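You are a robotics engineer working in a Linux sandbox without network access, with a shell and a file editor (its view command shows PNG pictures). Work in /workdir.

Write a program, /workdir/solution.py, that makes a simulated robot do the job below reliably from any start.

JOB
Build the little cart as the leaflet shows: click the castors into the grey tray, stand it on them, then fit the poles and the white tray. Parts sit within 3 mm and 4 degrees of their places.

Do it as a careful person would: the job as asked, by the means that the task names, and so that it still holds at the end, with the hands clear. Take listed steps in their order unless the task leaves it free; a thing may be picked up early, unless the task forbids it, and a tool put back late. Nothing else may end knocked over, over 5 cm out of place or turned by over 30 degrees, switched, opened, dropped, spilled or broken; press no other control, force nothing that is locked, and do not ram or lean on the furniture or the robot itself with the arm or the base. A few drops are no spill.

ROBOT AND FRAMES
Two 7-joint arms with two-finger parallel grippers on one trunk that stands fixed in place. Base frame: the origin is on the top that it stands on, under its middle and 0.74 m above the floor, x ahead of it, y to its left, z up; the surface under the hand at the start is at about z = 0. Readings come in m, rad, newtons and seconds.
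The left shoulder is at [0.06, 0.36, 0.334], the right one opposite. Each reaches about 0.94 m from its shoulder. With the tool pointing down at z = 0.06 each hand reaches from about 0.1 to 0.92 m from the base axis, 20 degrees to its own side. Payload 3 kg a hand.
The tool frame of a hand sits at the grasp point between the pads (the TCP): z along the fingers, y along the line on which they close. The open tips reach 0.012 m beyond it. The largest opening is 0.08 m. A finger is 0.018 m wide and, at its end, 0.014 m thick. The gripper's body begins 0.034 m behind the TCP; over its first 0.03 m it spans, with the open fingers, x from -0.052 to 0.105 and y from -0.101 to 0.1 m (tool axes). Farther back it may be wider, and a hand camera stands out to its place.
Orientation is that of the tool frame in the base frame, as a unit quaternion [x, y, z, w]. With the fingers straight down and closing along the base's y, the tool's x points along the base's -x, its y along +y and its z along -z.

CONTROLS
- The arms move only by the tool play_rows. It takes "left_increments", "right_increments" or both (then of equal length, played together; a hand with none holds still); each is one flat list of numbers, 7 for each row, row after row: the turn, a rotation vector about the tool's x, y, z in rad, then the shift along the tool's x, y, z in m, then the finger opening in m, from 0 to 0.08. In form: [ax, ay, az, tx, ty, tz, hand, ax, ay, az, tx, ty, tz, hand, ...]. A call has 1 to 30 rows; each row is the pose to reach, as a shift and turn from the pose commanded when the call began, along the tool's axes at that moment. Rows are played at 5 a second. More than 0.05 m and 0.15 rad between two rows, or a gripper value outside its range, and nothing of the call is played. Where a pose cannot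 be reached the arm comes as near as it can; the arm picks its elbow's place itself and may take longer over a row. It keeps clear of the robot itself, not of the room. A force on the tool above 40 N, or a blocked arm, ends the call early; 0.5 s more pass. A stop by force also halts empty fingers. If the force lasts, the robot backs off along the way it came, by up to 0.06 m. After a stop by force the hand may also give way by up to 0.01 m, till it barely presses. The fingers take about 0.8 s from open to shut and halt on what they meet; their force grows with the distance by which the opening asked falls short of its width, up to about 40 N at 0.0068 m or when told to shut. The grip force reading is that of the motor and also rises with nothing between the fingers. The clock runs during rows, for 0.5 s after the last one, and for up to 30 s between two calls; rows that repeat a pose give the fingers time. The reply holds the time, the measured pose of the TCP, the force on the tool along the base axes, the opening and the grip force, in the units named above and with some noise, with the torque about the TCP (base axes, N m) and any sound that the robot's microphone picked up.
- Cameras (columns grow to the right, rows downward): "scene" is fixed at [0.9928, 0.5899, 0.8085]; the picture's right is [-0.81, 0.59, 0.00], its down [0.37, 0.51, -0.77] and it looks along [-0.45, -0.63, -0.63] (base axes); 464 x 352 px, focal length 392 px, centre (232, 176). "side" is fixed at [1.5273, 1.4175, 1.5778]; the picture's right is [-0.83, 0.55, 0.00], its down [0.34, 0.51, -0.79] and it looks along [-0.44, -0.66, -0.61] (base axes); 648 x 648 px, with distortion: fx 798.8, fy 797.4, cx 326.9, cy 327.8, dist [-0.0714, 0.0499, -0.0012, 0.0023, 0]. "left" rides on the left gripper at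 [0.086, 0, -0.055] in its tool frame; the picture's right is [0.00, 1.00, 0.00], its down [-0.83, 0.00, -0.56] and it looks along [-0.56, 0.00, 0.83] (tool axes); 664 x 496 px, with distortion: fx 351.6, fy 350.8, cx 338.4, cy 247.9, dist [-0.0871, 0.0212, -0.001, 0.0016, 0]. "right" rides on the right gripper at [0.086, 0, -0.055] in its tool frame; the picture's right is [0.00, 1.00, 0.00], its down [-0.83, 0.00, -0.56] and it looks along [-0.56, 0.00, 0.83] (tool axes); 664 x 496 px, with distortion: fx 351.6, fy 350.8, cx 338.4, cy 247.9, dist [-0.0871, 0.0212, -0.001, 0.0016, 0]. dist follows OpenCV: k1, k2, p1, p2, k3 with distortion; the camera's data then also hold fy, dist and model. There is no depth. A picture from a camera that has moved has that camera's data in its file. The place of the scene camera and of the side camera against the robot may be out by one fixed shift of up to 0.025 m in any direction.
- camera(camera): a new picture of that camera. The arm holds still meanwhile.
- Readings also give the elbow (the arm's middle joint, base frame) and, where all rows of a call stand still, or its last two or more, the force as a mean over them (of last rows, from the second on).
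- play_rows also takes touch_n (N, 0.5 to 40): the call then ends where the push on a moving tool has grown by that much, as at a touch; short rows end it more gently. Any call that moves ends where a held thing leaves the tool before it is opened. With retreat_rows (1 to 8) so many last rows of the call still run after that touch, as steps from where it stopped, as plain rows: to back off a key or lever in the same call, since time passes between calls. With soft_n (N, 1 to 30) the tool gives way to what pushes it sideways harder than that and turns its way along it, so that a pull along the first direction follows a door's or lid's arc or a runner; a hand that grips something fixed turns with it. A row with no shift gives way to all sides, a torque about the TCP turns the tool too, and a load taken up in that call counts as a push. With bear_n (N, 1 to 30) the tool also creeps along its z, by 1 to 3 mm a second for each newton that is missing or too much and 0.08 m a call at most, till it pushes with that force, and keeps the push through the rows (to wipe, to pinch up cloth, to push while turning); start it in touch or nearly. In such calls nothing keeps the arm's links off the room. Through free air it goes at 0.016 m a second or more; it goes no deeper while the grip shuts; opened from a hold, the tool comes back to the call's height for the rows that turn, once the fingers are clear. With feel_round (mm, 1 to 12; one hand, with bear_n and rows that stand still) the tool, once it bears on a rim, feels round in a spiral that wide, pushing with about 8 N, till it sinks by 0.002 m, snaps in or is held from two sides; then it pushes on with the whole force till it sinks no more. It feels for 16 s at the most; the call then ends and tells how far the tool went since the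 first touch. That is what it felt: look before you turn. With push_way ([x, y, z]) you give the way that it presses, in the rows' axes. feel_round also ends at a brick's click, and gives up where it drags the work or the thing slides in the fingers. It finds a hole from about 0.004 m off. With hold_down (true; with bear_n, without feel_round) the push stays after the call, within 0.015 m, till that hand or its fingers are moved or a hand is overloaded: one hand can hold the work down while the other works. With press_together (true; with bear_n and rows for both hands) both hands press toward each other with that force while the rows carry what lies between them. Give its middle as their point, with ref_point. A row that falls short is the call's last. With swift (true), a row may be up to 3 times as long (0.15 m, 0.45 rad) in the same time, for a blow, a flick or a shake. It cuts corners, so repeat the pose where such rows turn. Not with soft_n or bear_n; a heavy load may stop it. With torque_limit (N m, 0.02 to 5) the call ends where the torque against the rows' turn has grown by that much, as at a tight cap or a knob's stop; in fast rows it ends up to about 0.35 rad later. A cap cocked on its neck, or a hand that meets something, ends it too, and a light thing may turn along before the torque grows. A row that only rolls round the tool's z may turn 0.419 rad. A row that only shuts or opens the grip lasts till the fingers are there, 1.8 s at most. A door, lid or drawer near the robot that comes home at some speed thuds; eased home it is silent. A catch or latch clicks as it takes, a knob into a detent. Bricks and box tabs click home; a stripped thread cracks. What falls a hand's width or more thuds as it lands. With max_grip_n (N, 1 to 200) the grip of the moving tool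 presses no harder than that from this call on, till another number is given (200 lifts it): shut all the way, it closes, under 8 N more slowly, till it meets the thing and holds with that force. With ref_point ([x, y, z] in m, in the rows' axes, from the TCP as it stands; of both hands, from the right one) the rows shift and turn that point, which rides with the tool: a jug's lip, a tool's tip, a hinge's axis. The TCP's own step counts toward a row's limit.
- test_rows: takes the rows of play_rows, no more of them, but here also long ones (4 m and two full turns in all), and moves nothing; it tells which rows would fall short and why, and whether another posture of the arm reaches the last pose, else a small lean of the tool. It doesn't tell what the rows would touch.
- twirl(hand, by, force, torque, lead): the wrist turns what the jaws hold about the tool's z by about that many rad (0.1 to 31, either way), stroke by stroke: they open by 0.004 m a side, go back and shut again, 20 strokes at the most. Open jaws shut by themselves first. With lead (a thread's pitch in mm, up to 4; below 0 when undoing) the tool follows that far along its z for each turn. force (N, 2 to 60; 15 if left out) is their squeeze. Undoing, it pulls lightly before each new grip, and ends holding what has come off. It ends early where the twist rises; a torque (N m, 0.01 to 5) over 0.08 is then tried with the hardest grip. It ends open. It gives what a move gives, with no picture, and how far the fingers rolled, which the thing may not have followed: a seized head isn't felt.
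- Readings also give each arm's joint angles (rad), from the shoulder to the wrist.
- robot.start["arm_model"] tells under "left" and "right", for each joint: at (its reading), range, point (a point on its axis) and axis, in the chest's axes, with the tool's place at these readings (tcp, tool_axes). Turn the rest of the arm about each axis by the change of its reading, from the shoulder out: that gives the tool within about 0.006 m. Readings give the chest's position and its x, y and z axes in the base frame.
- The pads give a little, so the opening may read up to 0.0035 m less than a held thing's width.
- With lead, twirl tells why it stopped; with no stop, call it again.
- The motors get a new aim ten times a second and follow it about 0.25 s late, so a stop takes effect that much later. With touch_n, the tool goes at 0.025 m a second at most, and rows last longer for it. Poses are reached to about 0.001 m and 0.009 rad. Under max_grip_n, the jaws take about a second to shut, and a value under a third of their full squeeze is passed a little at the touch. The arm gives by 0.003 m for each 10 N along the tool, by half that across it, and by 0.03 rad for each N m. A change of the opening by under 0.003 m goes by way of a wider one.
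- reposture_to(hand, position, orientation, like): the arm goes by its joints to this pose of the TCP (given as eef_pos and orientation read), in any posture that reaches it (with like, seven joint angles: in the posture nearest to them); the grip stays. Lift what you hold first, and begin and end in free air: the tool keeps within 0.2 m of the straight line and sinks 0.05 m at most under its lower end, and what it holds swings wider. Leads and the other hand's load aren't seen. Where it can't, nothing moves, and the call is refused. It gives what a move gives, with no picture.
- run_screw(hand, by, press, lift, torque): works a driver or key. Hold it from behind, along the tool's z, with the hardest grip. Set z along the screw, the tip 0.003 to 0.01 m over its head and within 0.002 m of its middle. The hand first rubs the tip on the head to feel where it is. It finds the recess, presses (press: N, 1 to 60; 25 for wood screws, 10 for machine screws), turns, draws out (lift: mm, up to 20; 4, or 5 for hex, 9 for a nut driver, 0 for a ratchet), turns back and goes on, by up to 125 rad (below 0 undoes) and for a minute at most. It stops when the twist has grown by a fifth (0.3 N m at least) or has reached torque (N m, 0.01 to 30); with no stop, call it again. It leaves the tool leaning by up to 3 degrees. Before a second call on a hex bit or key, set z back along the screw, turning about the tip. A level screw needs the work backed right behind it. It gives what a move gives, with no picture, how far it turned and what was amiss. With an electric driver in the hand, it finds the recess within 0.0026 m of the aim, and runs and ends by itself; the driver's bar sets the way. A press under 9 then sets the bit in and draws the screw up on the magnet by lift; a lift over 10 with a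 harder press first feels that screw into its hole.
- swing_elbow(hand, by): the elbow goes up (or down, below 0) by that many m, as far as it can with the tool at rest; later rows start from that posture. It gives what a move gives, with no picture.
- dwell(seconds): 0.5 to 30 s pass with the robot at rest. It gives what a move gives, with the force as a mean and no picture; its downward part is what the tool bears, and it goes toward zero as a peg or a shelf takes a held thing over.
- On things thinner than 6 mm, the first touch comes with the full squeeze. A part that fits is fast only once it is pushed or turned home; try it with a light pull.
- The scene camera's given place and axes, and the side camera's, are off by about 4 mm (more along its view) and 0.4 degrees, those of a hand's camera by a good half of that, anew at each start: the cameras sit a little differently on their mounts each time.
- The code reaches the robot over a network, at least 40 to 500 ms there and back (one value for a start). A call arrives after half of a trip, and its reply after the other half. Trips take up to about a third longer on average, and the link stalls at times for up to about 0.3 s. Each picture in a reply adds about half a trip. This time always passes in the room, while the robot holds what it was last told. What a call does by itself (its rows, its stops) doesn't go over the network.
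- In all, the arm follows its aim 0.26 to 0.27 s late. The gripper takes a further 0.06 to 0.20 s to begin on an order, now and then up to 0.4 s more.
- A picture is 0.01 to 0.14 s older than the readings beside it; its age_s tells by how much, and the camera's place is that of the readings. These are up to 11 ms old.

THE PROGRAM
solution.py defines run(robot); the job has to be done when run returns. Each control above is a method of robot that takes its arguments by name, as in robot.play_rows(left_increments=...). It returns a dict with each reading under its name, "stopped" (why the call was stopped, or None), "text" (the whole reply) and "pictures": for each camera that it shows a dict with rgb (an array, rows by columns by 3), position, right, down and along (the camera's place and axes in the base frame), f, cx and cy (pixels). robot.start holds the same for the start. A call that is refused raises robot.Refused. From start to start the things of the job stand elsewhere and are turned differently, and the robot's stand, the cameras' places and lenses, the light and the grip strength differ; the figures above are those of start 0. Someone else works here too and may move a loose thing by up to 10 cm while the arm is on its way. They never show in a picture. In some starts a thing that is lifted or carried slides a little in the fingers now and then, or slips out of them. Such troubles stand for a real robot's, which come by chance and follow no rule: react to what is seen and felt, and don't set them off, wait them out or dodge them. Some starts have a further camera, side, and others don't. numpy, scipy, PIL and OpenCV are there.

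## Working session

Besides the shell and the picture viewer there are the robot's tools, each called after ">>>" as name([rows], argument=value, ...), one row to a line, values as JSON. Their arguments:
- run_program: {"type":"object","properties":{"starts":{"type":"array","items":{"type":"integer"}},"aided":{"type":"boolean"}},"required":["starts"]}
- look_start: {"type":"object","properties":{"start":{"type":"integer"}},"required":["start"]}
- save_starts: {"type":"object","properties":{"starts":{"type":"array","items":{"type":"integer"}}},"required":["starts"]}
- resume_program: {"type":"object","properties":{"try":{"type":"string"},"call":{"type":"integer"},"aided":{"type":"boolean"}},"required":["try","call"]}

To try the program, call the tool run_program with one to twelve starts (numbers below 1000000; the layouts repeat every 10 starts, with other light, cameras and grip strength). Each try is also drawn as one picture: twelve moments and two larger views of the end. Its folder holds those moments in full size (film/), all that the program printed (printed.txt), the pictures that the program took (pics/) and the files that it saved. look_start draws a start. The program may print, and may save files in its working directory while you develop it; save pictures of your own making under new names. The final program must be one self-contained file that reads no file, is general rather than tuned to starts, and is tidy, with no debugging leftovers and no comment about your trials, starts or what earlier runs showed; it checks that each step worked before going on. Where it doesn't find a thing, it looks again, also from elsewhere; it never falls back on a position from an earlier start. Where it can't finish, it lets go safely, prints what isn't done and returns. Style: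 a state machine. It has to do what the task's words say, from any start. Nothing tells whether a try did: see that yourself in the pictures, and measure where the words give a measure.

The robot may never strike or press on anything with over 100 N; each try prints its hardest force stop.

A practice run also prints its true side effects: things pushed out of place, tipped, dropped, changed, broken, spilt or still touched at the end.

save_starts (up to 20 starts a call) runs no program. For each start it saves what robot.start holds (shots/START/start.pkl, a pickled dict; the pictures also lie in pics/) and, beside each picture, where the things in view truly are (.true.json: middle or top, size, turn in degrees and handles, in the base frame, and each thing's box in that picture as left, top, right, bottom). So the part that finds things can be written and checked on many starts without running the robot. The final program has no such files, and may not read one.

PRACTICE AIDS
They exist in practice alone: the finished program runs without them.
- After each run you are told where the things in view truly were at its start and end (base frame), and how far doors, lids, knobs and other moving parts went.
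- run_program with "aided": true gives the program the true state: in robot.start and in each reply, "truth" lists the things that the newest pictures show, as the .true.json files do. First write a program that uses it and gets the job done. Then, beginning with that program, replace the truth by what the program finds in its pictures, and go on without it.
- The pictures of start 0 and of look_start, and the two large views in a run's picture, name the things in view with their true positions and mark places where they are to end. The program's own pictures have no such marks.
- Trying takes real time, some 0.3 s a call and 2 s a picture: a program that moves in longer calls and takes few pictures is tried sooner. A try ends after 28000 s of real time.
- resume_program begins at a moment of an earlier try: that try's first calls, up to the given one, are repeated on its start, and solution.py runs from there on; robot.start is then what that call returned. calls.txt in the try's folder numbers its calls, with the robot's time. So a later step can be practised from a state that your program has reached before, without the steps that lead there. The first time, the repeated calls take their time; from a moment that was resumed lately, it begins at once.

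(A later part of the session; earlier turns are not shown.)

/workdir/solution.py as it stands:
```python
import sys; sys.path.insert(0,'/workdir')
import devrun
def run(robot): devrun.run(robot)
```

```bash
cd /workdir; ls; wc -l src/*.py; cat drops setbacks; cat build.sh go.sh; cat devrun.py
```

```text
__pycache__
build.sh
bundle.py
cart.py
cart_run.py
dev.py
devrig.py
devrun.py
drops
e1.py
e10.py
e2.py
e3.py
e4.py
e5.py
e6.py
e7.py
e8.py
e9.py
ed.py
exp_full.py
go.sh
heat.py
last.sh
lst.py
mont.py
off.py
pics
runs
setbacks
shots
solution.py
src
start0
t1.py
t10.py
t11.py
t12.py
t13.py
t14.py
t15.py
t16.py
t17.py
t18.py
t19.py
t2.py
t20.py
t21.py
t22.py
t23.py
t24.py
t3.py
t4.py
t5.py
t6.py
t7.py
t8.py
t9.py
tr.sh
v
  224 src/a_geometry.py
  201 src/b_models.py
  224 src/c_pictures.py
  167 src/d_search.py
  332 src/e_arms.py
  231 src/f_scene.py
  160 src/g_planning.py
  482 src/h_job.py
 2021 total
{"castor":2,"pole":4}
8
cd /workdir && cat src/*.py > cart.py
# go.sh [statefile]: freeze the sources and write a dev solution.py
cd /workdir; sh build.sh; python -c "import cart" && cp cart.py cart_run.py
if [ -n "$1" ]; then printf "import sys; sys.path.insert(0,'/workdir')\nimport devrun\ndef run(robot): devrun.resume(robot,'/workdir/runs/$1')\n" > solution.py
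else printf "import sys; sys.path.insert(0,'/workdir')\nimport devrun\ndef run(robot): devrun.run(robot)\n" > solution.py; fi
"""dev entry: runs cart.Job under the Spy, tracing states and fits into trace.txt"""
import sys; sys.path.insert(0,'/workdir')
from devrig import *
import importlib.util, shutil, traceback, re
def load_cart():
    shutil.copy('/workdir/cart_run.py','cart_used.py')
    spec=importlib.util.spec_from_file_location('cart','cart_used.py'); m=importlib.util.module_from_spec(spec); sys.modules['cart']=m; spec.loader.exec_module(m); return m
STATES='set_down survey calibrate_cameras fetch_castor fetch_grey_tray fetch_pole fetch_white_tray hand_over place inspect press_white_tray recover finish seek_pole seek_castor'.split()
MODELS='GREY_BELLY_UP GREY_UPRIGHT WHITE_UPRIGHT BOARD CASTOR POLE STRAY ANY_POLE'.split()
def relink(cart,job):
    sc=job.scene
    for t in sc.things+[sc.grey,sc.white,sc.board]:
        for n in MODELS:
            m=getattr(cart,n,None)
            if m and getattr(t.model,'name',None)==n: t.model=m
def instrument(cart,spy,job):
    t0=time.time(); cart.Job.MOST_SETBACKS=int(open('/workdir/setbacks').read())
    for n in MODELS:
        if hasattr(cart,n): getattr(cart,n).name=n
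    def wrap(name):
        f=getattr(cart.Job,name)
        def g(self):
            spy.tag=name; print(f'== {name} call {spy.calls} pic {spy.n} t {spy.rd["t"]:.0f} real {time.time()-t0:.0f} cpu {time.process_time():.0f}',flush=True)
            rig=job.rig; r=rig.robot; rd=rig.reading; rig.robot=None; rig.reading={k:v for k,v in rd.items() if k!='pictures'}
            ov=job.overview; job.overview=ov if name=='calibrate_cameras' else []; pickle.dump((name,job),open(f"state{spy.calls}.pkl","wb")); job.overview=ov; rig.robot=r; rig.reading=rd
            return f(self)
        g.__name__=name; setattr(cart.Job,name,g)
    for n in STATES:
        if hasattr(cart.Job,n): wrap(n)
    cf=cart.Scene.confirm; fit=cart.fit; last=[]
    def fit2(*a,**k):
        r=fit(*a,**k); last.append(round(r[1],2)); return r
    cart.fit=fit2
    def confirm(self,thing,pictures,*a,**k):
        last.clear(); b=thing.frame; r=cf(self,thing,pictures,*a,**k); d,ang=cart.gap_between(b,thing.frame)
        if spy.tag not in('survey','calibrate_cameras') or thing.kind not in('pole','castor'): print(f'    fit {thing.kind} pic{spy.n-1} {last} moved {d*1000:.1f} {ang:.1f} -> {desc(thing.frame)}')
        return r
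    cart.Scene.confirm=confirm
    up=cart.Scene.update
    def update(self,pictures):
        up(self,pictures); print('    things',' '.join(f"{t.kind[:3]}@{getattr(t.carrier,'kind',getattr(t.carrier,'side','-'))[:2]}"+(f'{np.round(t.centre*1000)}' if t.carrier is None else '') for t in self.things))
    cart.Scene.update=update
    import json; drops=json.load(open('/workdir/drops')); rng=np.random.default_rng(int(abs(spy.start['right_eef_pos'][0]*1e4+spy.start['right_wrist_force'][0]*10))+drops.get('seed',0)); arun=cart.Arm.run; dropped=[]
    def run2(self,poses,**o):
        kind=job.part and job.part.kind
        if self.load and len(poses)>12 and spy.tag in('place','hand_over') and drops.get(kind,0)>0 and job.part.holder is self:
            drops[kind]-=1; k=int(len(poses)*rng.uniform(0.2,0.9)); arun(self,poses[:k],**o); w=self.width
            self.grip(min(0.08,w+0.012)); self.grip(0.0); print('  DROPPED',kind,self.tool[:3,3],self.width)
            if not job.holds(): raise cart.Trouble('dropped on purpose')
            poses=poses[k:]
        return arun(self,poses,**o)
    cart.Arm.run=run2
def traced(spy,f):
    out=sys.stdout; sys.stdout=open('trace.txt','w',buffering=1)
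    try: f()
    except Exception: traceback.print_exc(file=sys.stdout); print('CRASH')
    sys.stdout.close(); sys.stdout=out
    lines=open('trace.txt').read().split('\n')
    bad=[l[:90] for l in lines if re.match(r'^[a-z_]+: |The cart|Not done|CRASH|\w+Error',l)]
    print('; '.join(bad[:7]+bad[7:][-2:]), '| t',spy.rd['t'],'calls',spy.calls)
def run(robot):
    cart=load_cart(); spy=Spy(robot,False); job=cart.Job(spy); instrument(cart,spy,job); traced(spy,job.run)
def resume(robot,path,hook=None):
    cart=load_cart(); spy=Spy(robot,False); name,job=pickle.load(open(path,'rb')); job.rig.robot=spy; job.rig.call('dwell',seconds=0.5)
    spy.calls=int(re.findall(r'state(\d+)',path)[0])+1
    relink(cart,job); instrument(cart,spy,job)
    def go():
        n=(hook(cart,job) if hook else None) or name
        job.run(getattr(job,n))
    traced(spy,go)
```

```bash
cd /workdir; cat src/a_geometry.py src/b_models.py
```

```text
"""Build the little cart: castors into the grey tray, turn it over, poles, white tray.

The parts are found by fitting models of them to the pictures of the hand cameras.  Moves
are planned against those models, and a state machine checks each step before the next.
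Lengths are in metres and angles in degrees, unless a name or a docstring says otherwise.
"""
import copy
import itertools
from collections import namedtuple
from functools import cached_property

import cv2
import numpy as np
from scipy.spatial.transform import Rotation


class Trouble(Exception):
    """A step did not go as planned."""


# ---------------------------------------------------------------------------- geometry

X, Y, Z = np.eye(3)
MM = 0.001
DOWN = np.diag([-1.0, 1.0, -1.0])


def unit(v):
    return np.asarray(v, float) / (np.linalg.norm(v, axis=-1, keepdims=True) + 1e-12)


def turn(axis, degrees):
    return cv2.Rodrigues(unit(axis) * np.radians(degrees))[0]


def pose(position=(0, 0, 0), rotation=None):
    result = np.eye(4)
    result[:3, 3] = position
    if rotation is not None:
        result[:3, :3] = rotation
    return result


def inverse(frame):
    return pose(-frame[:3, :3].T @ frame[:3, 3], frame[:3, :3].T)


def apply(frame, points):
    return np.asarray(points, float) @ frame[:3, :3].T + frame[:3, 3]


def shifted(frame, shift):
    return pose(frame[:3, 3] + shift, frame[:3, :3])


def twist(values):
    """The pose given by a shift and a rotation vector (rad)."""
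    return pose(values[:3], cv2.Rodrigues(np.array(values[3:6], float))[0])


def rotation_vector(rotation):
    return cv2.Rodrigues(np.ascontiguousarray(rotation))[0].ravel()


def angle_between(a, b):
    return float(np.degrees(np.arccos(np.clip(unit(a) @ unit(b), -1, 1))))


def gap_between(a, b):
    """Distance and angle between two poses."""
    angle = np.linalg.norm(rotation_vector(a[:3, :3].T @ b[:3, :3]))
    return float(np.linalg.norm(a[:3, 3] - b[:3, 3])), float(np.degrees(angle))


def heading(vector):
    return float(np.degrees(np.arctan2(vector[1], vector[0])))


def wrapped(degrees, period=360.0):
    return (degrees + period / 2) % period - period / 2


def axes(z, x_hint=None):
    """The rotation whose z is given and whose x lies nearest to the hint."""
    z = unit(z)
    if x_hint is None:
        x_hint = X if abs(z[0]) < 0.9 else Y
    y = unit(np.cross(z, x_hint))
    return np.column_stack([np.cross(y, z), y, z])


def tool(position, yaw=0.0, pitch=0.0):
    """A tool pose: fingers down, pitched about their closing line, turned about the vertical."""
    return pose(position, turn(Z, yaw) @ turn(Y, pitch) @ DOWN)


def tilt(frame):
    """How far a tool leans from fingers down."""
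    return angle_between(frame[:3, 2], -Z)


def yaw_of(frame):
    """How far a tool is turned about the vertical."""
    return np.degrees(np.arctan2(-frame[..., 1, 0] - frame[..., 0, 1], frame[..., 1, 1] - frame[..., 0, 0]))


def glide(start, end, step, swing, extra_turn=0.0):
    """The poses along a straight move, at most a step and a swing (degrees) apart."""
    lean, end_lean = (rotation_vector(turn(Z, -yaw_of(frame)) @ frame[:3, :3] @ DOWN) for frame in (start, end))
    yaw, spin = yaw_of(start), wrapped(yaw_of(end) - yaw_of(start)) + extra_turn
    way = end[:3, 3] - start[:3, 3]
    angle = np.hypot(spin, np.degrees(np.linalg.norm(end_lean - lean)))
    count = int(np.ceil(max(np.linalg.norm(way) / step, angle / swing, 1)))
    return [pose(start[:3, 3] + share * way,
                 turn(Z, yaw + share * spin) @ cv2.Rodrigues(lean + share * (end_lean - lean))[0] @ DOWN)
            for share in np.arange(1, count + 1) / count]


class Solid:
    """A box, or a rod along its own z, for lines of sight and for clearances."""

    def __init__(self, frame, half, is_rod=False):
        self.frame, self.half, self.is_rod = frame, np.array(half, float), is_rod

    def moved(self, frame):
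        return Solid(frame @ self.frame, self.half, self.is_rod)

    @cached_property
    def bounds(self):
        reach = np.abs(self.frame[:3, :3]) @ self.half
        return np.array([self.frame[:3, 3] - reach, self.frame[:3, 3] + reach])

    def distance(self, points):
        local = np.abs((points - self.frame[:3, 3]) @ self.frame[:3, :3])
        if self.is_rod:
            over = np.stack([np.hypot(local[..., 0], local[..., 1]), local[..., 2]], -1) - self.half[1:]
        else:
            over = local - self.half
        return np.linalg.norm(np.maximum(over, 0), axis=-1) + np.minimum(over.max(-1), 0)

    def hides(self, eye, points, grown=0.0):
        """Which of the points lie behind this solid, seen from the eye."""
        half = np.maximum(self.half + grown, 1e-5)
        start = (eye - self.frame[:3, 3]) @ self.frame[:3, :3]
        ray = (points - eye) @ self.frame[:3, :3] + 1e-12
        a, b = (-half - start) / ray, (half - start) / ray
        enter, leave = np.minimum(a, b), np.maximum(a, b)
        if not self.is_rod:
            enter, leave = enter.max(-1), leave.min(-1)
            return (enter < leave) & (enter < 1) & (leave > 0)
        square = (ray[..., :2] ** 2).sum(-1)
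        middle = -(ray[..., :2] * start[..., :2]).sum(-1) / square
        spread = middle ** 2 - ((start[..., :2] ** 2).sum(-1) - half[0] ** 2) / square
        root = np.sqrt(np.maximum(spread, 0))
        enter, leave = np.maximum(enter[..., 2], middle - root), np.minimum(leave[..., 2], middle + root)
        return (spread > 0) & (enter < leave) & (enter < 1) & (leave > 0)

    def skin(self, spacing):
        """Points that cover the surface, and their outward normals."""
        def spread(half):
            return np.linspace(-half, half, int(np.ceil(2 * half / spacing)) + 1)

        points, normals = [], []
        if self.is_rod:
            radius, half = self.half[1:]
            for r, heights, on_end in [(radius, spread(half), False)] + [
                    (r, (-half, half), True) for r in np.arange(radius - spacing / 2, 0, -spacing)]:
                around = np.linspace(0, 2 * np.pi, max(4, int(2 * np.pi * r / spacing)), endpoint=False)
                for a, z in itertools.product(around, heights):
                    points.append([r * np.cos(a), r * np.sin(a), z])
                    normals.append(Z * np.sign(z) if on_end else [np.cos(a), np.sin(a), 0])
        else:
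            for k, side in itertools.product(range(3), (-1, 1)):
                ranges = [[side * h] if i == k else spread(h) for i, h in enumerate(self.half)]
                face = list(itertools.product(*ranges))
                points += face
                normals += [side * np.eye(3)[k]] * len(face)
        return apply(self.frame, points), np.array(normals) @ self.frame[:3, :3].T


def box(xs, ys, zs):
    """A box from its ranges in mm."""
    ranges = np.array([xs, ys, zs], float) * MM
    return Solid(pose(ranges.mean(1)), np.abs(ranges[:, 1] - ranges[:, 0]) / 2)


def rod(a, b, radius):
    """A rod from its ends and radius in mm."""
    a, b = np.array(a, float) * MM, np.array(b, float) * MM
    return Solid(pose((a + b) / 2, axes(b - a)), [radius * MM, radius * MM, np.linalg.norm(b - a) / 2], True)


def hidden(solids, eye, points, grown=0.0):
    """Which of the points lie behind one of the solids, seen from the eye."""
    result, sights = np.zeros(len(points), bool), unit(points - eye)
    for solid in solids:
        centre = solid.frame[:3, 3] - eye
        beside = centre @ centre - np.linalg.norm(solid.half + abs(grown)) ** 2
        near = np.flatnonzero(sights @ centre > (np.sqrt(beside) if beside > 0 else -np.inf))
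        if len(near):
            result[near] |= solid.hides(eye, points[near], grown)
    return result


def skin_of(solids, spacing):
    return np.vstack([solid.skin(spacing)[0] for solid in solids])


def clearance(solids, points, limit=0.05):
    """The least distance from the points to the solids, counted up to a limit."""
    points = points.reshape(-1, 3)
    columns = np.ascontiguousarray(points.T)
    bounds = np.array([solid.bounds for solid in solids])
    gaps = np.maximum(bounds[:, 0] - columns.max(1), columns.min(1) - bounds[:, 1]).max(1)
    for k in np.argsort(gaps):
        reach = max(limit, 0)
        if gaps[k] > reach:
            break
        near = ((columns > bounds[k, 0, :, None] - reach) & (columns < bounds[k, 1, :, None] + reach)).all(0)
        if near.any():
            limit = min(limit, solids[k].distance(points[near]).min())
    return limit


# ------------------------------------------------------------------------------ models
# An edge is a set of rows: point, tangent, outward direction, and whether the outward side
# is the brighter (1), the darker (-1) or either (0).  Shapes are written in mm.

def ring(centre, axis, radius, shade=0, arc=(0, 360), spacing=2.0, x_hint=None):
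    count = max(3, int(np.radians(arc[1] - arc[0]) * radius / spacing))
    a = np.radians(arc[0] + (np.arange(count) + 0.5) / count * (arc[1] - arc[0]))
    frame = axes(axis, x_hint)
    outward = np.column_stack([np.cos(a), np.sin(a), 0 * a]) @ frame.T
    points = (np.array(centre) + radius * outward) * MM
    return np.column_stack([points, np.cross(frame[:, 2], outward), outward, np.full(count, shade)])


def line(a, b, outward, shade=0, spacing=6.0):
    a, b = np.array(a, float), np.array(b, float)
    count = max(2, int(np.linalg.norm(b - a) / spacing))
    points = (a + ((np.arange(count) + 0.5) / count)[:, None] * (b - a)) * MM
    return np.column_stack([points, np.tile(np.r_[unit(b - a), unit(outward), shade], (count, 1))])


def outline(xs, ys, z, corner=0.0, shade=0, spacing=6.0):
    """A level rectangle with rounded corners."""
    edges = []
    for x, side in zip(xs, (-X, X)):
        edges.append(line((x, ys[0] + corner, z), (x, ys[1] - corner, z), side, shade, spacing))
    for y, side in zip(ys, (-Y, Y)):
        edges.append(line((xs[0] + corner, y, z), (xs[1] - corner, y, z), side, shade, spacing))
    if corner:
        for (i, j), start in zip(((1, 1), (0, 1), (0, 0), (1, 0)), range(0, 360, 90)):
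            centre = (xs[i] + corner * (1 - 2 * i), ys[j] + corner * (1 - 2 * j), z)
            edges.append(ring(centre, Z, corner, shade, (start, start + 90), spacing / 2))
    return np.vstack(edges)


class Model:
    """The solids of a thing, its fixed edges, and the rods whose flanks show as edges.

    A flank is (rod, shade, lowest z, highest z).  The screens are what hides an edge.
    """

    def __init__(self, solids, edges, flanks=(), spacing=2.0, screens=None):
        self.solids, self.edges, self.flanks, self.spacing = solids, np.vstack(edges), flanks, spacing
        self.screens = solids if screens is None else screens

    def at(self, frame):
        return [solid.moved(frame) for solid in self.solids]

    def seen_from(self, eye):
        """The edges that show from a point given in the model's own frame."""
        edges = [self.edges]
        for solid, shade, lowest, highest in self.flanks:
            centre, axis, (radius, half) = solid.frame[:3, 3], solid.frame[:3, 2], solid.half[1:]
            toward = (eye - centre) - ((eye - centre) @ axis) * axis
            cosine = radius / (np.linalg.norm(toward) + 1e-9)
            for side in (-1, 1) if cosine < 0.9 else ():
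                outward = cosine * unit(toward) + side * np.sqrt(1 - cosine ** 2) * np.cross(axis, unit(toward))
                ends = [(centre + radius * outward + end * half * axis) / MM for end in (-1, 1)]
                flank = line(*ends, outward, shade, self.spacing)
                edges.append(flank[(flank[:, 2] > lowest * MM) & (flank[:, 2] < highest * MM)])
        edges = np.vstack(edges)
        return edges[~hidden(self.screens, eye, edges[:, :3], -0.3 * MM)]


# A tray: origin between the tops of its corner posts, z out of the open side, x along it.
CORNERS = [(-123, -78), (123, -78), (123, 78), (-123, 78)]
POSTS = np.array([(x, y, 0) for x, y in CORNERS]) * MM
GREY_HEIGHT = 0.042
GREY_RIM = -0.006
GREY_BELLY = -0.028
WHITE_HEIGHT = 0.041
RIB_Y = 0.040
WALL_Y = 0.093
SOCKET_DEPTH = 0.024
WHITE_SOCKET_DEPTH = 0.020


def tray(height, rim, belly, edges):
    shell = [box((-134, 134), (-89, 89), (belly, belly + 3))]
    for side in (-1, 1):
        shell += [box((-125, 125), (91.5 * side, 94.5 * side), (belly, rim)),
                  box((136.5 * side, 139.5 * side), (-80, 80), (belly, rim)),
                  box((-100, 100), (38 * side, 42 * side), (1.2 - height, belly))]
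    posts = [rod((x, y, -height), (x, y, 0), 12) for x, y in CORNERS]
    cores = [rod((x, y, 2.5 - height), (x, y, -2.5), 12) for x, y in CORNERS]
    edges = edges + [outline((-139.5, 139.5), (-94.5, 94.5), z, 15.7) for z in (rim, belly)]
    return Model(shell + posts, edges, [(post, 0, -height, belly - 1) for post in posts], 2.5, shell + cores)


GREY_BELLY_UP = tray(42, -6.1, -28, [ring((x, y, -42), Z, 12, -1) for x, y in CORNERS]
                     + [ring((x, y, -40.6), Z, 4.2, 1, spacing=1.0) for x, y in CORNERS]
                     + [outline((-99.6, 99.6), (y - 1.9, y + 1.9), -40.8, 0, -1) for y in (-40, 40)])
GREY_UPRIGHT = tray(42, -6.1, -28, [ring((x, y, 0), Z, 12, -1) for x, y in CORNERS]
                    + [ring((x, y, 0), Z, 8.65, 1) for x, y in CORNERS]
                    + [outline((-136.7, 136.7), (-91.7, 91.7), -6, 13, 1)])
WHITE_UPRIGHT = tray(41, -0.5, -21.5, [ring((x, y, 0), Z, 11.8, -1) for x, y in CORNERS]
                     + [outline((-136.4, 136.4), (-91.4, 91.4), -0.5, 13, 1)])

# The parts board: origin under its middle, x from the poles' block to the castors' block.
BOARD_BLOCKS = [((-155, 155), (-95, 95), 8.4), ((15, 135), (-70, 70), 24.8), ((-140, -20), (-70, 70), 39)]
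BOARD_HOLES = [(x, y) for x in (115, 35) for y in (40, -40)]
BOARD = Model([box(xs, ys, (0, z)) for xs, ys, z in BOARD_BLOCKS],
              [outline(xs, ys, z) for xs, ys, z in BOARD_BLOCKS]
              + [ring((x, y, 24.8), Z, 4.65, 1, spacing=1.5) for x, y in BOARD_HOLES])
BOARD_POLE_HOLES = [(x, y) for x in (-45, -115) for y in (40, -40)]
BOARD_HOLE_MOUTHS = [rod((x, y, 38), (x, y, 40), 9) for x, y in BOARD_POLE_HOLES]

# A castor: origin in the middle of the axle, z along the stem, x toward the stem's side.
WHEEL_RADIUS = 0.0205
WHEEL_WIDTH = 0.036
SHOULDER = np.array([0.010, 0.0, 0.0265])
STEM_TIP = np.array([0.010, 0.0, 0.0385])
WHEEL = rod((0, -18, 0), (0, 18, 0), 20.5)
HOOD = rod((0, -16.9, 0), (0, 16.9, 0), 22.4)
HOOD_LIP = -5.0
NECK = rod((10, 0, 10), (10, 0, 26.5), 10.3)
STEM = rod((10, 0, 26.5), (10, 0, 38.5), 3.9)
TAB = box((-29.2, -16), (-3.5, 3.5), (12, 15.8))


def castor():
    edges = [ring((10, 0, 26.4), Z, 9.8, spacing=1.5), ring((10, 0, 38.2), Z, 3.5, spacing=0.7)]
    edges += [line((-29.2, -3.5, z), (-29.2, 3.5, z), -X, 0, 1.5) for z in (12, 15.8)]
    flanks = [(rod((0, -4.1, 0), (0, 4.1, 0), 19.8), 0, -30, HOOD_LIP), (HOOD, 0, HOOD_LIP, 30),
              (NECK, 0, 17, 25.5), (STEM, 0, 26.5, 37.5)]
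    for side in (-1, 1):
        hub = ring((0, 4.1 * side, 0), Y, 19.8, -1, (16, 164), 1.5, X)
        hub[:, 6:9] = side * Y
        edges += [hub, ring((0, 17.55 * side, 0), Y, 20.05, 1, (16, 164), 1.5, X),
                  ring((0, 17.7 * side, 0), Y, 20, 1, (167, 373), 2, X),
                  ring((0, 16.9 * side, 0), Y, 22.4, 0, (167, 373), 2, X)]
        edges += [line((x * side, -16.9, z), (x * side, 16.9, z), -Z, 0, 2) for x, z in ((21.83, -5.04), (20.36, -4.7))]
        edges += [line((-29.2, 3.5 * side, z), (-19, 3.5 * side, z), side * Y, 0, 1.5) for z in (12, 15.8)]
        flanks.append((rod((0, 4.1 * side, 0), (0, 16.5 * side, 0), 20.5), 1, -30, HOOD_LIP))
    screens = [rod((0, -17.5, 0), (0, 17.5, 0), 19.6), rod((10, 0, 10), (10, 0, 26), 9.7),
               rod((10, 0, 26), (10, 0, 38), 3.6), TAB]
    screens += [rod((x, -16.8, z), (x, 16.8, z), 17.5) for x, z in ((-3.7, 2.8), (0, 4.6), (3.7, 2.8))]
    return Model([rod((0, -18, 1), (0, 18, 1), 21.5), NECK, STEM], edges, flanks, 1.5, screens)


def castor_paint():
    """Rows of point, normal and paint on a castor: 0 is dark, 1 light, 2 either of them, 3 red."""
    def painted(solid, paint, spacing, keep):
        points, normals = solid.skin(spacing * MM)
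        return np.column_stack([points, normals, np.full(len(points), paint)])[keep(points, np.abs(normals[:, 1]) > 0.9)]

    def tread(points, on_end):
        return ~on_end & (points[:, 2] < (HOOD_LIP - 1) * MM)

    def outside(points, _):
        return HOOD.distance(points) > 0

    return np.vstack([
        painted(rod((0, -15.6, 0), (0, -6.8, 0), 20), 0, 4.5, tread),
        painted(rod((0, 6.8, 0), (0, 15.6, 0), 20), 0, 4.5, tread),
        painted(rod((0, -2, 0), (0, 2, 0), 19.5), 1, 4.5, tread),
        painted(rod((0, -17.5, 0), (0, 17.5, 0), 19.5), 0, 4.5, lambda _, on_end: on_end),
        painted(rod((0, -15, 0), (0, 15, 0), 22), 1, 4.5, lambda p, on_end: ~on_end & (p[:, 2] > (HOOD_LIP + 1) * MM)),
        painted(rod((10, 0, 10), (10, 0, 25.5), 9), 2, 4.5, outside),
        painted(rod((10, 0, 28), (10, 0, 37), 3), 2, 3.0, outside),
        painted(box((-28.5, -20), (-2.4, 2.4), (13, 15)), 3, 2.5, outside)])


CASTOR = castor()
CASTOR_PAINT = castor_paint()

# A pole: origin in its middle, z along it.
POLE_LENGTH = 0.180
POLE_RADIUS = 0.008
POLE = Model([rod((0, 0, -90), (0, 0, 90), 8)],
             [ring((0, 0, z * end), Z, radius, spacing=1.0) for z, radius in ((87.5, 8), (90, 6.3)) for end in (-1, 1)],
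             [(rod((0, 0, -87), (0, 0, 87), 8), 0, -90, 90)], 4.0,
             [rod((0, 0, -87.5), (0, 0, 87.5), 8), rod((0, 0, -90), (0, 0, 90), 6.3)])

# Where the parts sit on the board and in the grey tray, in the frames of these.
BOARD_CASTOR_SEATS = [pose(np.array([x, y, 25]) * MM, turn(X, 180)) @ pose(-SHOULDER) for x, y in BOARD_HOLES]
BOARD_POLE_SEATS = [pose(np.array([x, y, 99]) * MM) for x, y in BOARD_POLE_HOLES]
CART_CASTOR_SEATS = [pose([x * MM, y * MM, -GREY_HEIGHT], turn(Z, 90)) @ pose(-SHOULDER) for x, y in CORNERS]
CART_POLE_SEATS = [pose([x * MM, y * MM, POLE_LENGTH / 2 - SOCKET_DEPTH]) for x, y in CORNERS]


def finger_solids(opening):
    """The two fingers in the tool's frame."""
    inner = opening / 2 / MM
    solids = []
    for side in (-1, 1):
        solids.append(box((-9, 9), (side * inner, side * (inner + 14)), (-8, 12)))
        shank = pose(np.array([0, side * (inner + 16), -19]) * MM, turn(X, 26 * side))
        solids.append(Solid(shank, np.array([10.5, 4.5, 15]) * MM))
        solids.append(box((-11, 11), (side * (inner + 11), side * (inner + 27)), (-36, -24)))
    return solids


CAMERA_AT = np.array([0.086, 0.0, -0.055])
CAMERA_LOOKS = unit([-0.56, 0.0, 0.83])
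HAND_SOLIDS = [box((-21, 21), (-101, 101), (-70, -34)), box((-29, 29), (-101, 101), (-108, -70)),
               box((-53, -21), (-19, 19), (-79, -41)), rod((25, 0, -95), (88, 0, -70), 6),
               Solid(pose(np.array([93, 0, -65]) * MM, turn(Y, -34)), np.array([13, 17, 13]) * MM),
               box((-38, 38), (-94, 0), (-150, -110)), box((-6, 6), (0, 104), (-130, -108)),
               rod((0, 0, -108), (0, 0, -295), 47)]
```

```bash
cd /workdir; cat src/c_pictures.py src/d_search.py
```

```text
# ---------------------------------------------------------------------------- pictures

# Tints are log(red / green) and log(blue / green), counted from white.
WOOD = np.array([0.21, -0.30])
RED = np.array([0.60, -0.10])


class Lens:
    """What is learnt about one hand camera: how it sits on its mount, and its colours."""

    def __init__(self):
        self.correction = np.eye(4)
        self.white = None
        self.table = None

    def learn_colours(self, pictures):
        """Take white from the open fingers, and the table's tint from the commonest one below."""
        shanks = [(0.0105, 0.0565 * side, -0.02) for side in (-1, 1)]
        self.white = np.median([p.read(p.colours, p.project(apply(p.tool, shanks))) for p in pictures], (0, 1))
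        spots = np.array(list(itertools.product(np.arange(0.3, 0.7, 0.01), np.arange(-0.6, 0.5, 0.01), [0.0])))
        tints = np.vstack([p.read(p.tint, p.project(spots[p.shows(spots)])) for p in pictures])
        tints = tints[(np.linalg.norm(tints, axis=1) > 0.12) & (tints @ WOOD < 0.5 * WOOD @ WOOD)]
        if len(tints) < 100:
            raise Trouble("the table top does not show")
        self.table = np.median(tints, 0)


class Picture:
    """One picture of a hand camera, with the solids of the robot and of the hand's load that block its view."""

    def __init__(self, data, lens, tool_pose, robot=(), load=()):
        self.lens, self.tool, self.robot, self.load = lens, tool_pose, robot, load
        self.rgb = data["rgb"].astype(np.float32)
        left, _, right = np.linalg.svd(np.column_stack([data["right"], data["down"], data["along"]]))
        self.given = pose(data["position"], left @ right)
        self.focal = np.array([data["f"], data.get("fy", data["f"])], float)
        self.centre = np.array([data["cx"], data["cy"]], float) - 0.5
        self.dist = np.array(data.get("dist", np.zeros(5)), float)
        self.size = np.array(self.rgb.shape[1::-1])
        self.smooth = cv2.GaussianBlur(self.rgb, (0, 0), 0.7)
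        logs = np.log(self.smooth + 6)
        self.colours = np.dstack([logs[..., ::2] - logs[..., 1:2], logs.mean(-1)])

    @property
    def tint(self):
        return self.colours[..., :2] - self.lens.white[:2]

    def share_of(self, tint):
        """How far each pixel is on the way from white to this tint, from 0 to 1."""
        return np.clip(self.tint @ (tint / (tint @ tint)), 0, 1).astype(np.float32)

    @property
    def frame(self):
        return self.given @ self.lens.correction

    @property
    def eye(self):
        return self.frame[:3, 3]

    def pixels(self, local):
        """Where points given in the camera's own frame show."""
        depth = np.maximum(local[..., 2], 1e-3)
        x, y = np.clip(local[..., 0] / depth, -2, 2), np.clip(local[..., 1] / depth, -2, 2)
        k1, k2, p1, p2, k3 = self.dist
        r2 = x * x + y * y
        radial = 1 + r2 * (k1 + r2 * (k2 + r2 * k3))
        bent = np.stack([x * radial + 2 * p1 * x * y + p2 * (r2 + 2 * x * x),
                         y * radial + p1 * (r2 + 2 * y * y) + 2 * p2 * x * y], -1)
        return np.where((local[..., 2] > 0.01)[..., None], bent * self.focal + self.centre, -1e3)

    def project(self, points):
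        return self.pixels(apply(inverse(self.frame), points))

    def inside(self, pixels, margin=3):
        return ((pixels > margin) & (pixels < self.size - 1 - margin)).all(-1)

    def shows(self, points, screens=()):
        """Which points are in the picture and behind neither the robot, its load nor the given solids."""
        shown = self.inside(self.project(points))
        for solids, grown in ((self.robot, 2 * MM), (self.load, MM), (screens, -0.5 * MM)):
            shown[shown] = ~hidden(solids, self.eye, points[shown], grown)
        return shown

    def of_the_load(self):
        """The same picture, for a look at what the hand holds."""
        twin = copy.copy(self)
        twin.load = ()
        return twin

    @staticmethod
    def read(image, pixels):
        flat = pixels.reshape(-1, 2).astype(np.float32)
        count = len(flat)
        flat = np.vstack([flat, np.zeros((256 - count % 256, 2), np.float32)]).reshape(-1, 256, 2)
        values = cv2.remap(image, flat, None, cv2.INTER_LINEAR, borderMode=cv2.BORDER_REPLICATE)
        return values.reshape(-1, *image.shape[2:])[:count].reshape(pixels.shape[:-1] + image.shape[2:])

    def step_across(self, pixels, normals, shades, reach):
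        """Look along the normals for the step in colour that best matches each edge point.

        Returns how far out it lies, in pixels, and how strong it is.
        """
        far = np.ceil(2.5 * reach.max(initial=1.0)) + 1.5
        offsets = np.arange(-far, far + 0.1, 0.5)
        spots = pixels[:, None] + offsets[:, None] * normals[:, None]
        along = normals[:, None, ::-1] * (1, -1)
        colours = sum(self.read(self.smooth, spots + k * along) for k in (-1, 0, 1)) / 3
        change = colours[:, 2:] - colours[:, :-2]
        level = colours.mean((1, 2))[:, None] + 25
        bright = change.mean(-1)
        tint = np.linalg.norm(change - bright[..., None], axis=-1)
        wanted = np.where(shades[:, None] * bright >= 0, np.abs(bright), 0)
        strength = np.hypot(wanted, 1.5 * tint) / level
        before, middle, after = strength[:, :-2], strength[:, 1:-1], strength[:, 2:]
        places = offsets[2:-2]
        merit = np.where((middle >= before) & (middle > after), np.sqrt(middle), 0)
        best = (merit * np.exp(-0.5 * (places / reach[:, None]) ** 2)).argmax(1)
        rows = np.arange(len(pixels))
        before, middle, after = before[rows, best], middle[rows, best], after[rows, best]
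        fine = np.clip(0.25 * (before - after) / np.minimum(before - 2 * middle + after, -1e-6), -0.25, 0.25)
        return places[best] + fine, middle * (merit[rows, best] > 0)


class Sighting:
    """The edges of a model matched to one picture."""

    def __init__(self, picture, model, to_camera, within=0.0, screens=()):
        self.picture = picture
        edges = model.seen_from(inverse(to_camera)[:3, 3])
        edges = edges[picture.shows(apply(picture.frame @ to_camera, edges[:, :3]), screens)]
        self.points = edges[:, :3]
        pixels = self.project(to_camera)
        tangents, outward = (picture.pixels(apply(to_camera, self.points + 0.1 * MM * edges[:, k:k + 3])) - pixels
                             for k in (3, 6))
        normals = unit(tangents)[:, ::-1] * (1, -1)
        self.normals = normals * np.where((normals * outward).sum(1) < 0, -1, 1)[:, None]
        scale = picture.focal[0] / apply(to_camera, self.points)[:, 2]
        self.reach, self.tolerance = np.clip(within * scale, 1.0, 20.0), np.maximum(0.45 * MM * scale, 1.0)
        self.lengths = np.minimum(np.linalg.norm(tangents, axis=1) / (0.1 * MM * scale), 1.0)
        self.offsets, self.strengths = picture.step_across(pixels, self.normals, edges[:, 9], self.reach)
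        self.targets = (pixels * self.normals).sum(1) + self.offsets
        self.weights = self.lengths * np.clip(self.strengths / 0.05, 0, 1)

    def project(self, to_camera):
        return self.picture.pixels(apply(to_camera, self.points))

    def misses(self, to_camera):
        return (self.project(to_camera) * self.normals).sum(1) - self.targets

    def agreeing(self):
        return (np.abs(self.offsets) < self.tolerance) * np.clip(self.strengths / 0.03, 0, 1)


def adjust(views, to_camera, sigmas, spread, screens=()):
    """Find the values that lay the models' edges on those of the pictures.

    views lists (picture, model); to_camera(values, k) is the model's pose in the camera of
    view k; sigmas is the scatter expected of each value, and spread how far an edge may lie
    from its place at first.  Returns the values and the sightings at them.
    """
    sigmas = np.array(sigmas, float)
    values = np.zeros(len(sigmas))
    nudges = np.eye(len(sigmas)) * 1e-5

    def sight(within):
        return [Sighting(picture, model, to_camera(values, k), within, screens)
                for k, (picture, model) in enumerate(views)]

    for within in [spread, *np.geomspace(spread, 0.0004, 2 + int(np.log(spread / 0.0004) / 0.5)), 0.0]:
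        sightings = sight(within)

        def misses(at):
            return np.concatenate([s.misses(to_camera(at, k)) for k, s in enumerate(sightings)])

        miss = misses(values)
        slopes = np.column_stack([(misses(values + nudge) - miss) / 1e-5 for nudge in nudges])
        trust = np.concatenate([s.weights for s in sightings]) * 0.25
        reach = np.concatenate([s.reach for s in sightings])
        step = np.zeros(len(sigmas))
        for _ in range(5):
            weights = trust / (1 + ((miss + slopes @ step) / (0.5 * reach)) ** 2) ** 2
            weighted = slopes.T * weights
            step = -np.linalg.solve(weighted @ slopes + np.diag(sigmas ** -2), weighted @ miss + values / sigmas ** 2)
        values = values + step
    return values, sight(0.0)


def support(sightings):
    """The share of the edges in view that lie on an edge of the picture."""
    return float(sum(s.lengths @ s.agreeing() for s in sightings) / max(sum(s.lengths.sum() for s in sightings), 32))


# How far a thing may lie from where it is expected: along three axes, then about them (rad).
FLAT = (0.02, 0.02, 0.001, 0.002, 0.002, 0.1)
IN_A_HOLE = (0.002, 0.002, 0.001, 0.05, 0.05, 0.1)
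NEAR = (0.003, 0.003, 0.003, 0.05, 0.05, 0.05)
IN_HAND = (0.004, 0.001, 0.004, 0.04, 0.08, 0.05)
TILTED = (0.005, 0.005, 0.01, 0.08, 0.08, 0.05)
FREE = (0.02, 0.02, 0.02, 0.2, 0.2, 0.2)


def fit(model, guess, pictures, sigmas=FREE, spread=0.005, screens=(), pivot=None):
    """The pose near the guess at which the model matches the pictures, and its support.

    The sigmas count in the frame of the pivot, which is the guess itself unless given.
    """
    pivot = guess if pivot is None else pivot
    starts, local = [inverse(picture.frame) @ pivot for picture in pictures], inverse(pivot) @ guess
    values, sightings = adjust([(picture, model) for picture in pictures], lambda v, k: starts[k] @ twist(v) @ local,
                               sigmas, spread, screens)
    return pivot @ twist(values) @ local, support(sightings)


def calibrate(lens, pictures, model, guess):
    """Correct the camera's seat on its mount from views of one tray from several sides."""
    starts = [inverse(picture.given) @ guess for picture in pictures]
    before = inverse(lens.correction)
    values, sightings = adjust([(picture, model) for picture in pictures],
                               lambda v, k: twist(v[:6]) @ before @ starts[k] @ twist(v[6:]),
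                               (0.003,) * 3 + (0.005,) * 3 + FLAT, 0.006)
    lens.correction = inverse(twist(values[:6]) @ before)
    return guess @ twist(values[6:]), support(sightings)


# --------------------------------------------------------------------------- searching

CELL = 0.004
CELLS = np.dstack(np.meshgrid(np.arange(0.1, 0.9, CELL), np.arange(-0.85, 0.75, CELL), indexing="ij"))


def from_above(pictures, height, measure, screens=()):
    """For each picture, the measure at the cells of a level plane; masked where they are hidden."""
    points = np.dstack([CELLS, np.full(CELLS.shape[:2], height)])
    return np.ma.array([p.read(measure(p), p.project(points)) for p in pictures],
                       mask=[~p.shows(points, screens) for p in pictures])


def tablelike(picture):
    return picture.share_of(picture.lens.table)


def woodlike(picture):
    return picture.share_of(WOOD)


def plasticlike(picture):
    return 1 - np.maximum(tablelike(picture), woodlike(picture))


def covered(pictures, points):
    """Whether neither wood nor table shows at these points in any picture."""
    return all(p.read(plasticlike(p), p.project(points)).mean() > 0.25 for p in pictures if p.shows(points).all())


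def rectangles(image, half, count):
    """The poses of the best few rectangles that are bright within and dark all round."""
    reach = int((np.hypot(*half) + 0.03) / CELL)
    spots = np.dstack(np.mgrid[-reach:reach + 1, -reach:reach + 1]) * CELL
    yaws, scores = np.arange(0, 180, 4), []
    for yaw in yaws:
        beyond = (np.abs(spots @ turn(Z, yaw)[:2, :2]) - half).max(-1)
        within, around = (beyond < 0) * (1 + 2.0 * (beyond > -0.02)), (beyond > 0) & (beyond < 0.02)
        scores.append(cv2.filter2D(image, -1, within / within.sum() - around / around.sum()))
    best, found = np.max(scores, 0), []
    for _ in range(count):
        cell = np.unravel_index(best.argmax(), best.shape)
        found.append(pose([*CELLS[cell], 0], turn(Z, yaws[np.argmax(scores, 0)[cell]])))
        best[np.linalg.norm(CELLS - CELLS[cell], axis=-1) < 0.12] = -1
    return found


def search(model, pictures, measure, height, half, stances):
    """Find a thing with a rectangular outline at this height that stands in one of the stances."""
    image = from_above(pictures, height, measure).mean(0).filled(0.3).astype(np.float32)
    fits = [fit(model, spot @ stance, pictures, FLAT, 0.01) for spot in rectangles(image, half, 3) for stance in stances]
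    return max(fits, key=lambda found: found[1])


def paints_in(picture, around, screens):
    """How much better than its surroundings each pixel near a point matches each of a castor's paints."""
    red = np.clip((picture.tint[..., 0] - 0.3) / 0.15, 0, 1)
    plastic = np.clip(2 * plasticlike(picture) - 0.5, 0, 1) * (1 - red)
    level = picture.colours[..., 2]
    patch = around + np.array(list(itertools.product(np.arange(-0.06, 0.06, 0.002), repeat=2))) @ picture.frame.T[:2, :3]
    pixels, open_to_view = picture.project(patch), picture.shows(patch, screens)
    own = pixels[open_to_view & (np.linalg.norm(patch - around, axis=1) < 0.028)]
    levels = picture.read(level, own)[picture.read(plastic, own) > 0.5]
    light = np.clip((level - np.percentile(levels if len(levels) else level, 90) + 0.75) / 0.35, 0, 1)
    paints = 2 * np.dstack([plastic * (1 - light), plastic * light - 3 * red, plastic, red]).astype(np.float32) - 1
    beside = pixels[open_to_view & (np.linalg.norm(patch - around, axis=1) > 0.04)]
    paints -= (picture.read(paints, beside) + 1).clip(0).sum(0) / max(2 * len(beside), 1)
    for pixel in pixels[~open_to_view].astype(int):
        cv2.circle(paints, tuple(pixel), 4, (0, 0, 0, 0), -1)
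    return paints


def castor_likeness(rotations, centres, views):
    """How well castors at these poses match the colours of the pictures; 1 at best."""
    points, normals, kinds = CASTOR_PAINT[:, :3], CASTOR_PAINT[:, 3:6], CASTOR_PAINT[:, 6].astype(int)
    total = 0
    for picture, paints in views:
        eyes = np.einsum("fij,fi->fj", rotations, picture.eye - centres)[:, None]
        facing = np.maximum(unit(eyes)[:, 0] @ normals.T, 0)
        facing[:, kinds >= 2] *= ~HOOD.hides(eyes, points[kinds >= 2])
        facing[:, kinds == 1] *= ~TAB.hides(eyes, points[kinds == 1], 1.5 * MM)
        pixels = picture.project(points @ rotations.transpose(0, 2, 1) + centres[:, None])
        total += (picture.read(paints, pixels)[:, np.arange(len(kinds)), kinds] * facing).sum(1) / facing.sum(1)
    return total / len(views)


def locate_castor(near, pictures, screens=()):
    """The pose of a castor that lies anyhow near a point, and how sure that is.

    Poses from all round climb toward a better match of colours; the best are fitted to the edges.
    """
    views = [(picture, paints_in(picture, near, screens)) for picture in pictures]
    random = np.random.default_rng(0)
    rotations = Rotation.from_quat(random.normal(size=(1500, 4))).as_matrix()
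    centres = near + random.normal(size=(1500, 3)) * (0.006, 0.006, 0.002)
    scores = castor_likeness(rotations, centres, views)
    for survivors, size in zip(np.geomspace(700, 6, 50).astype(int), np.geomspace(1, 0.25, 50)):
        count = max(survivors, 120)
        kept = np.resize(np.argsort(-scores)[:survivors], count)
        rotations, centres, scores = rotations[kept], centres[kept], scores[kept]
        turned = rotations @ Rotation.from_rotvec(random.normal(size=(count, 3)) * 0.2 * size).as_matrix()
        turned[random.random(count) < 0.1] *= (-1, -1, 1)
        moved = centres + random.normal(size=(count, 3)) * 0.004 * size
        tried = castor_likeness(turned, moved, views)
        better = tried > scores
        rotations[better], centres[better], scores[better] = turned[better], moved[better], tried[better]
    fits = [fit(CASTOR, pose(centres[k], rotations[k]), pictures, FREE, 0.002, screens) for k in np.argsort(-scores)[:4]]
    return max(fits, key=lambda f: f[1] + castor_likeness(f[0][None, :3, :3], f[0][None, :3, 3], views)[0])


def table_top(pictures):
    """The cells that belong to the table, what stands on it included."""
    green = (from_above(pictures, 0.0, tablelike).mean(0).filled(0) > 0.6).astype(np.uint8)
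    green = cv2.morphologyEx(green, cv2.MORPH_OPEN, np.ones((4, 4)))
    count, labels, sizes, _ = cv2.connectedComponentsWithStats(green)
    large = np.isin(labels, [k for k in range(1, count) if sizes[k, cv2.CC_STAT_AREA] * CELL ** 2 > 0.01])
    if not large.any():
        raise Trouble("the table top does not show")
    return cv2.fillConvexPoly(np.zeros_like(green), cv2.convexHull(cv2.findNonZero(large.astype(np.uint8))), 1)


def heights(floors):
    """How high each cell lies: on the table, or on the highest of these level slabs."""
    result = np.zeros(CELLS.shape[:2])
    for floor in floors:
        within = floor.distance(np.dstack([CELLS, np.full(result.shape, floor.frame[2, 3])])) < 0
        result[within] = np.maximum(result[within], floor.bounds[1, 2])
    return result


def grown(solids, by):
    return [Solid(solid.frame, solid.half + by, solid.is_rod) for solid in solids]


def patches(layers, least_share, least_area):
    """The patches in which a measure is high in the mean of several pictures, as masks."""
    high = (np.ma.array(layers).mean(0).filled(0) > least_share).astype(np.uint8)
    count, labels = cv2.connectedComponents(cv2.morphologyEx(high, cv2.MORPH_OPEN, np.ones((3, 3))))
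    return [labels == k for k in range(1, count) if (labels == k).sum() * CELL ** 2 > least_area]


def unexplained(pictures, table, ground, solids):
    """The patches where the table or the board is covered by something other than these solids, as lists of points."""
    points, layers = np.dstack([CELLS, ground + WHEEL_RADIUS]), []
    table = cv2.erode(table, np.ones((5, 5))).astype(np.float32)
    for p in pictures:
        behind = points + (points - p.eye) * WHEEL_RADIUS / (p.eye[2] - points[..., 2:])
        shown = p.read(table, (behind[..., 1::-1] - CELLS[0, 0, ::-1]) / CELL) > 0.9
        shown[shown] = p.shows(behind[shown], grown(solids, 0.004))
        layers.append(np.ma.array(p.read(plasticlike(p), p.project(points)), mask=~shown))
    return [points[patch] for patch in patches(layers, 0.55, 0.0002)]


def dark_patches(pictures, floor, solids):
    """The patches where something much darker than a tray, or red, lies on its floor, as lists of points."""
    ground = heights([Solid(floor.frame, floor.half - (0.012, 0.012, 0))])
    points, layers = np.dstack([CELLS, ground + WHEEL_RADIUS]), []
    for p in pictures:
        shown = ground > 0
        shown[shown] = p.shows(points[shown], grown(solids, 0.004))
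        level = p.colours[..., 2]
        usual = np.median(p.read(level, p.project(points[shown]))) if shown.sum() > 100 else -np.inf
        odd = np.maximum(np.clip((usual - 0.45 - level) / 0.3, 0, 1) * plasticlike(p), p.tint[..., 0] > 0.35)
        layers.append(np.ma.array(p.read(odd.astype(np.float32), p.project(points)), mask=~shown))
    return [points[patch] for patch in patches(layers, 0.45, 0.00015)]
```

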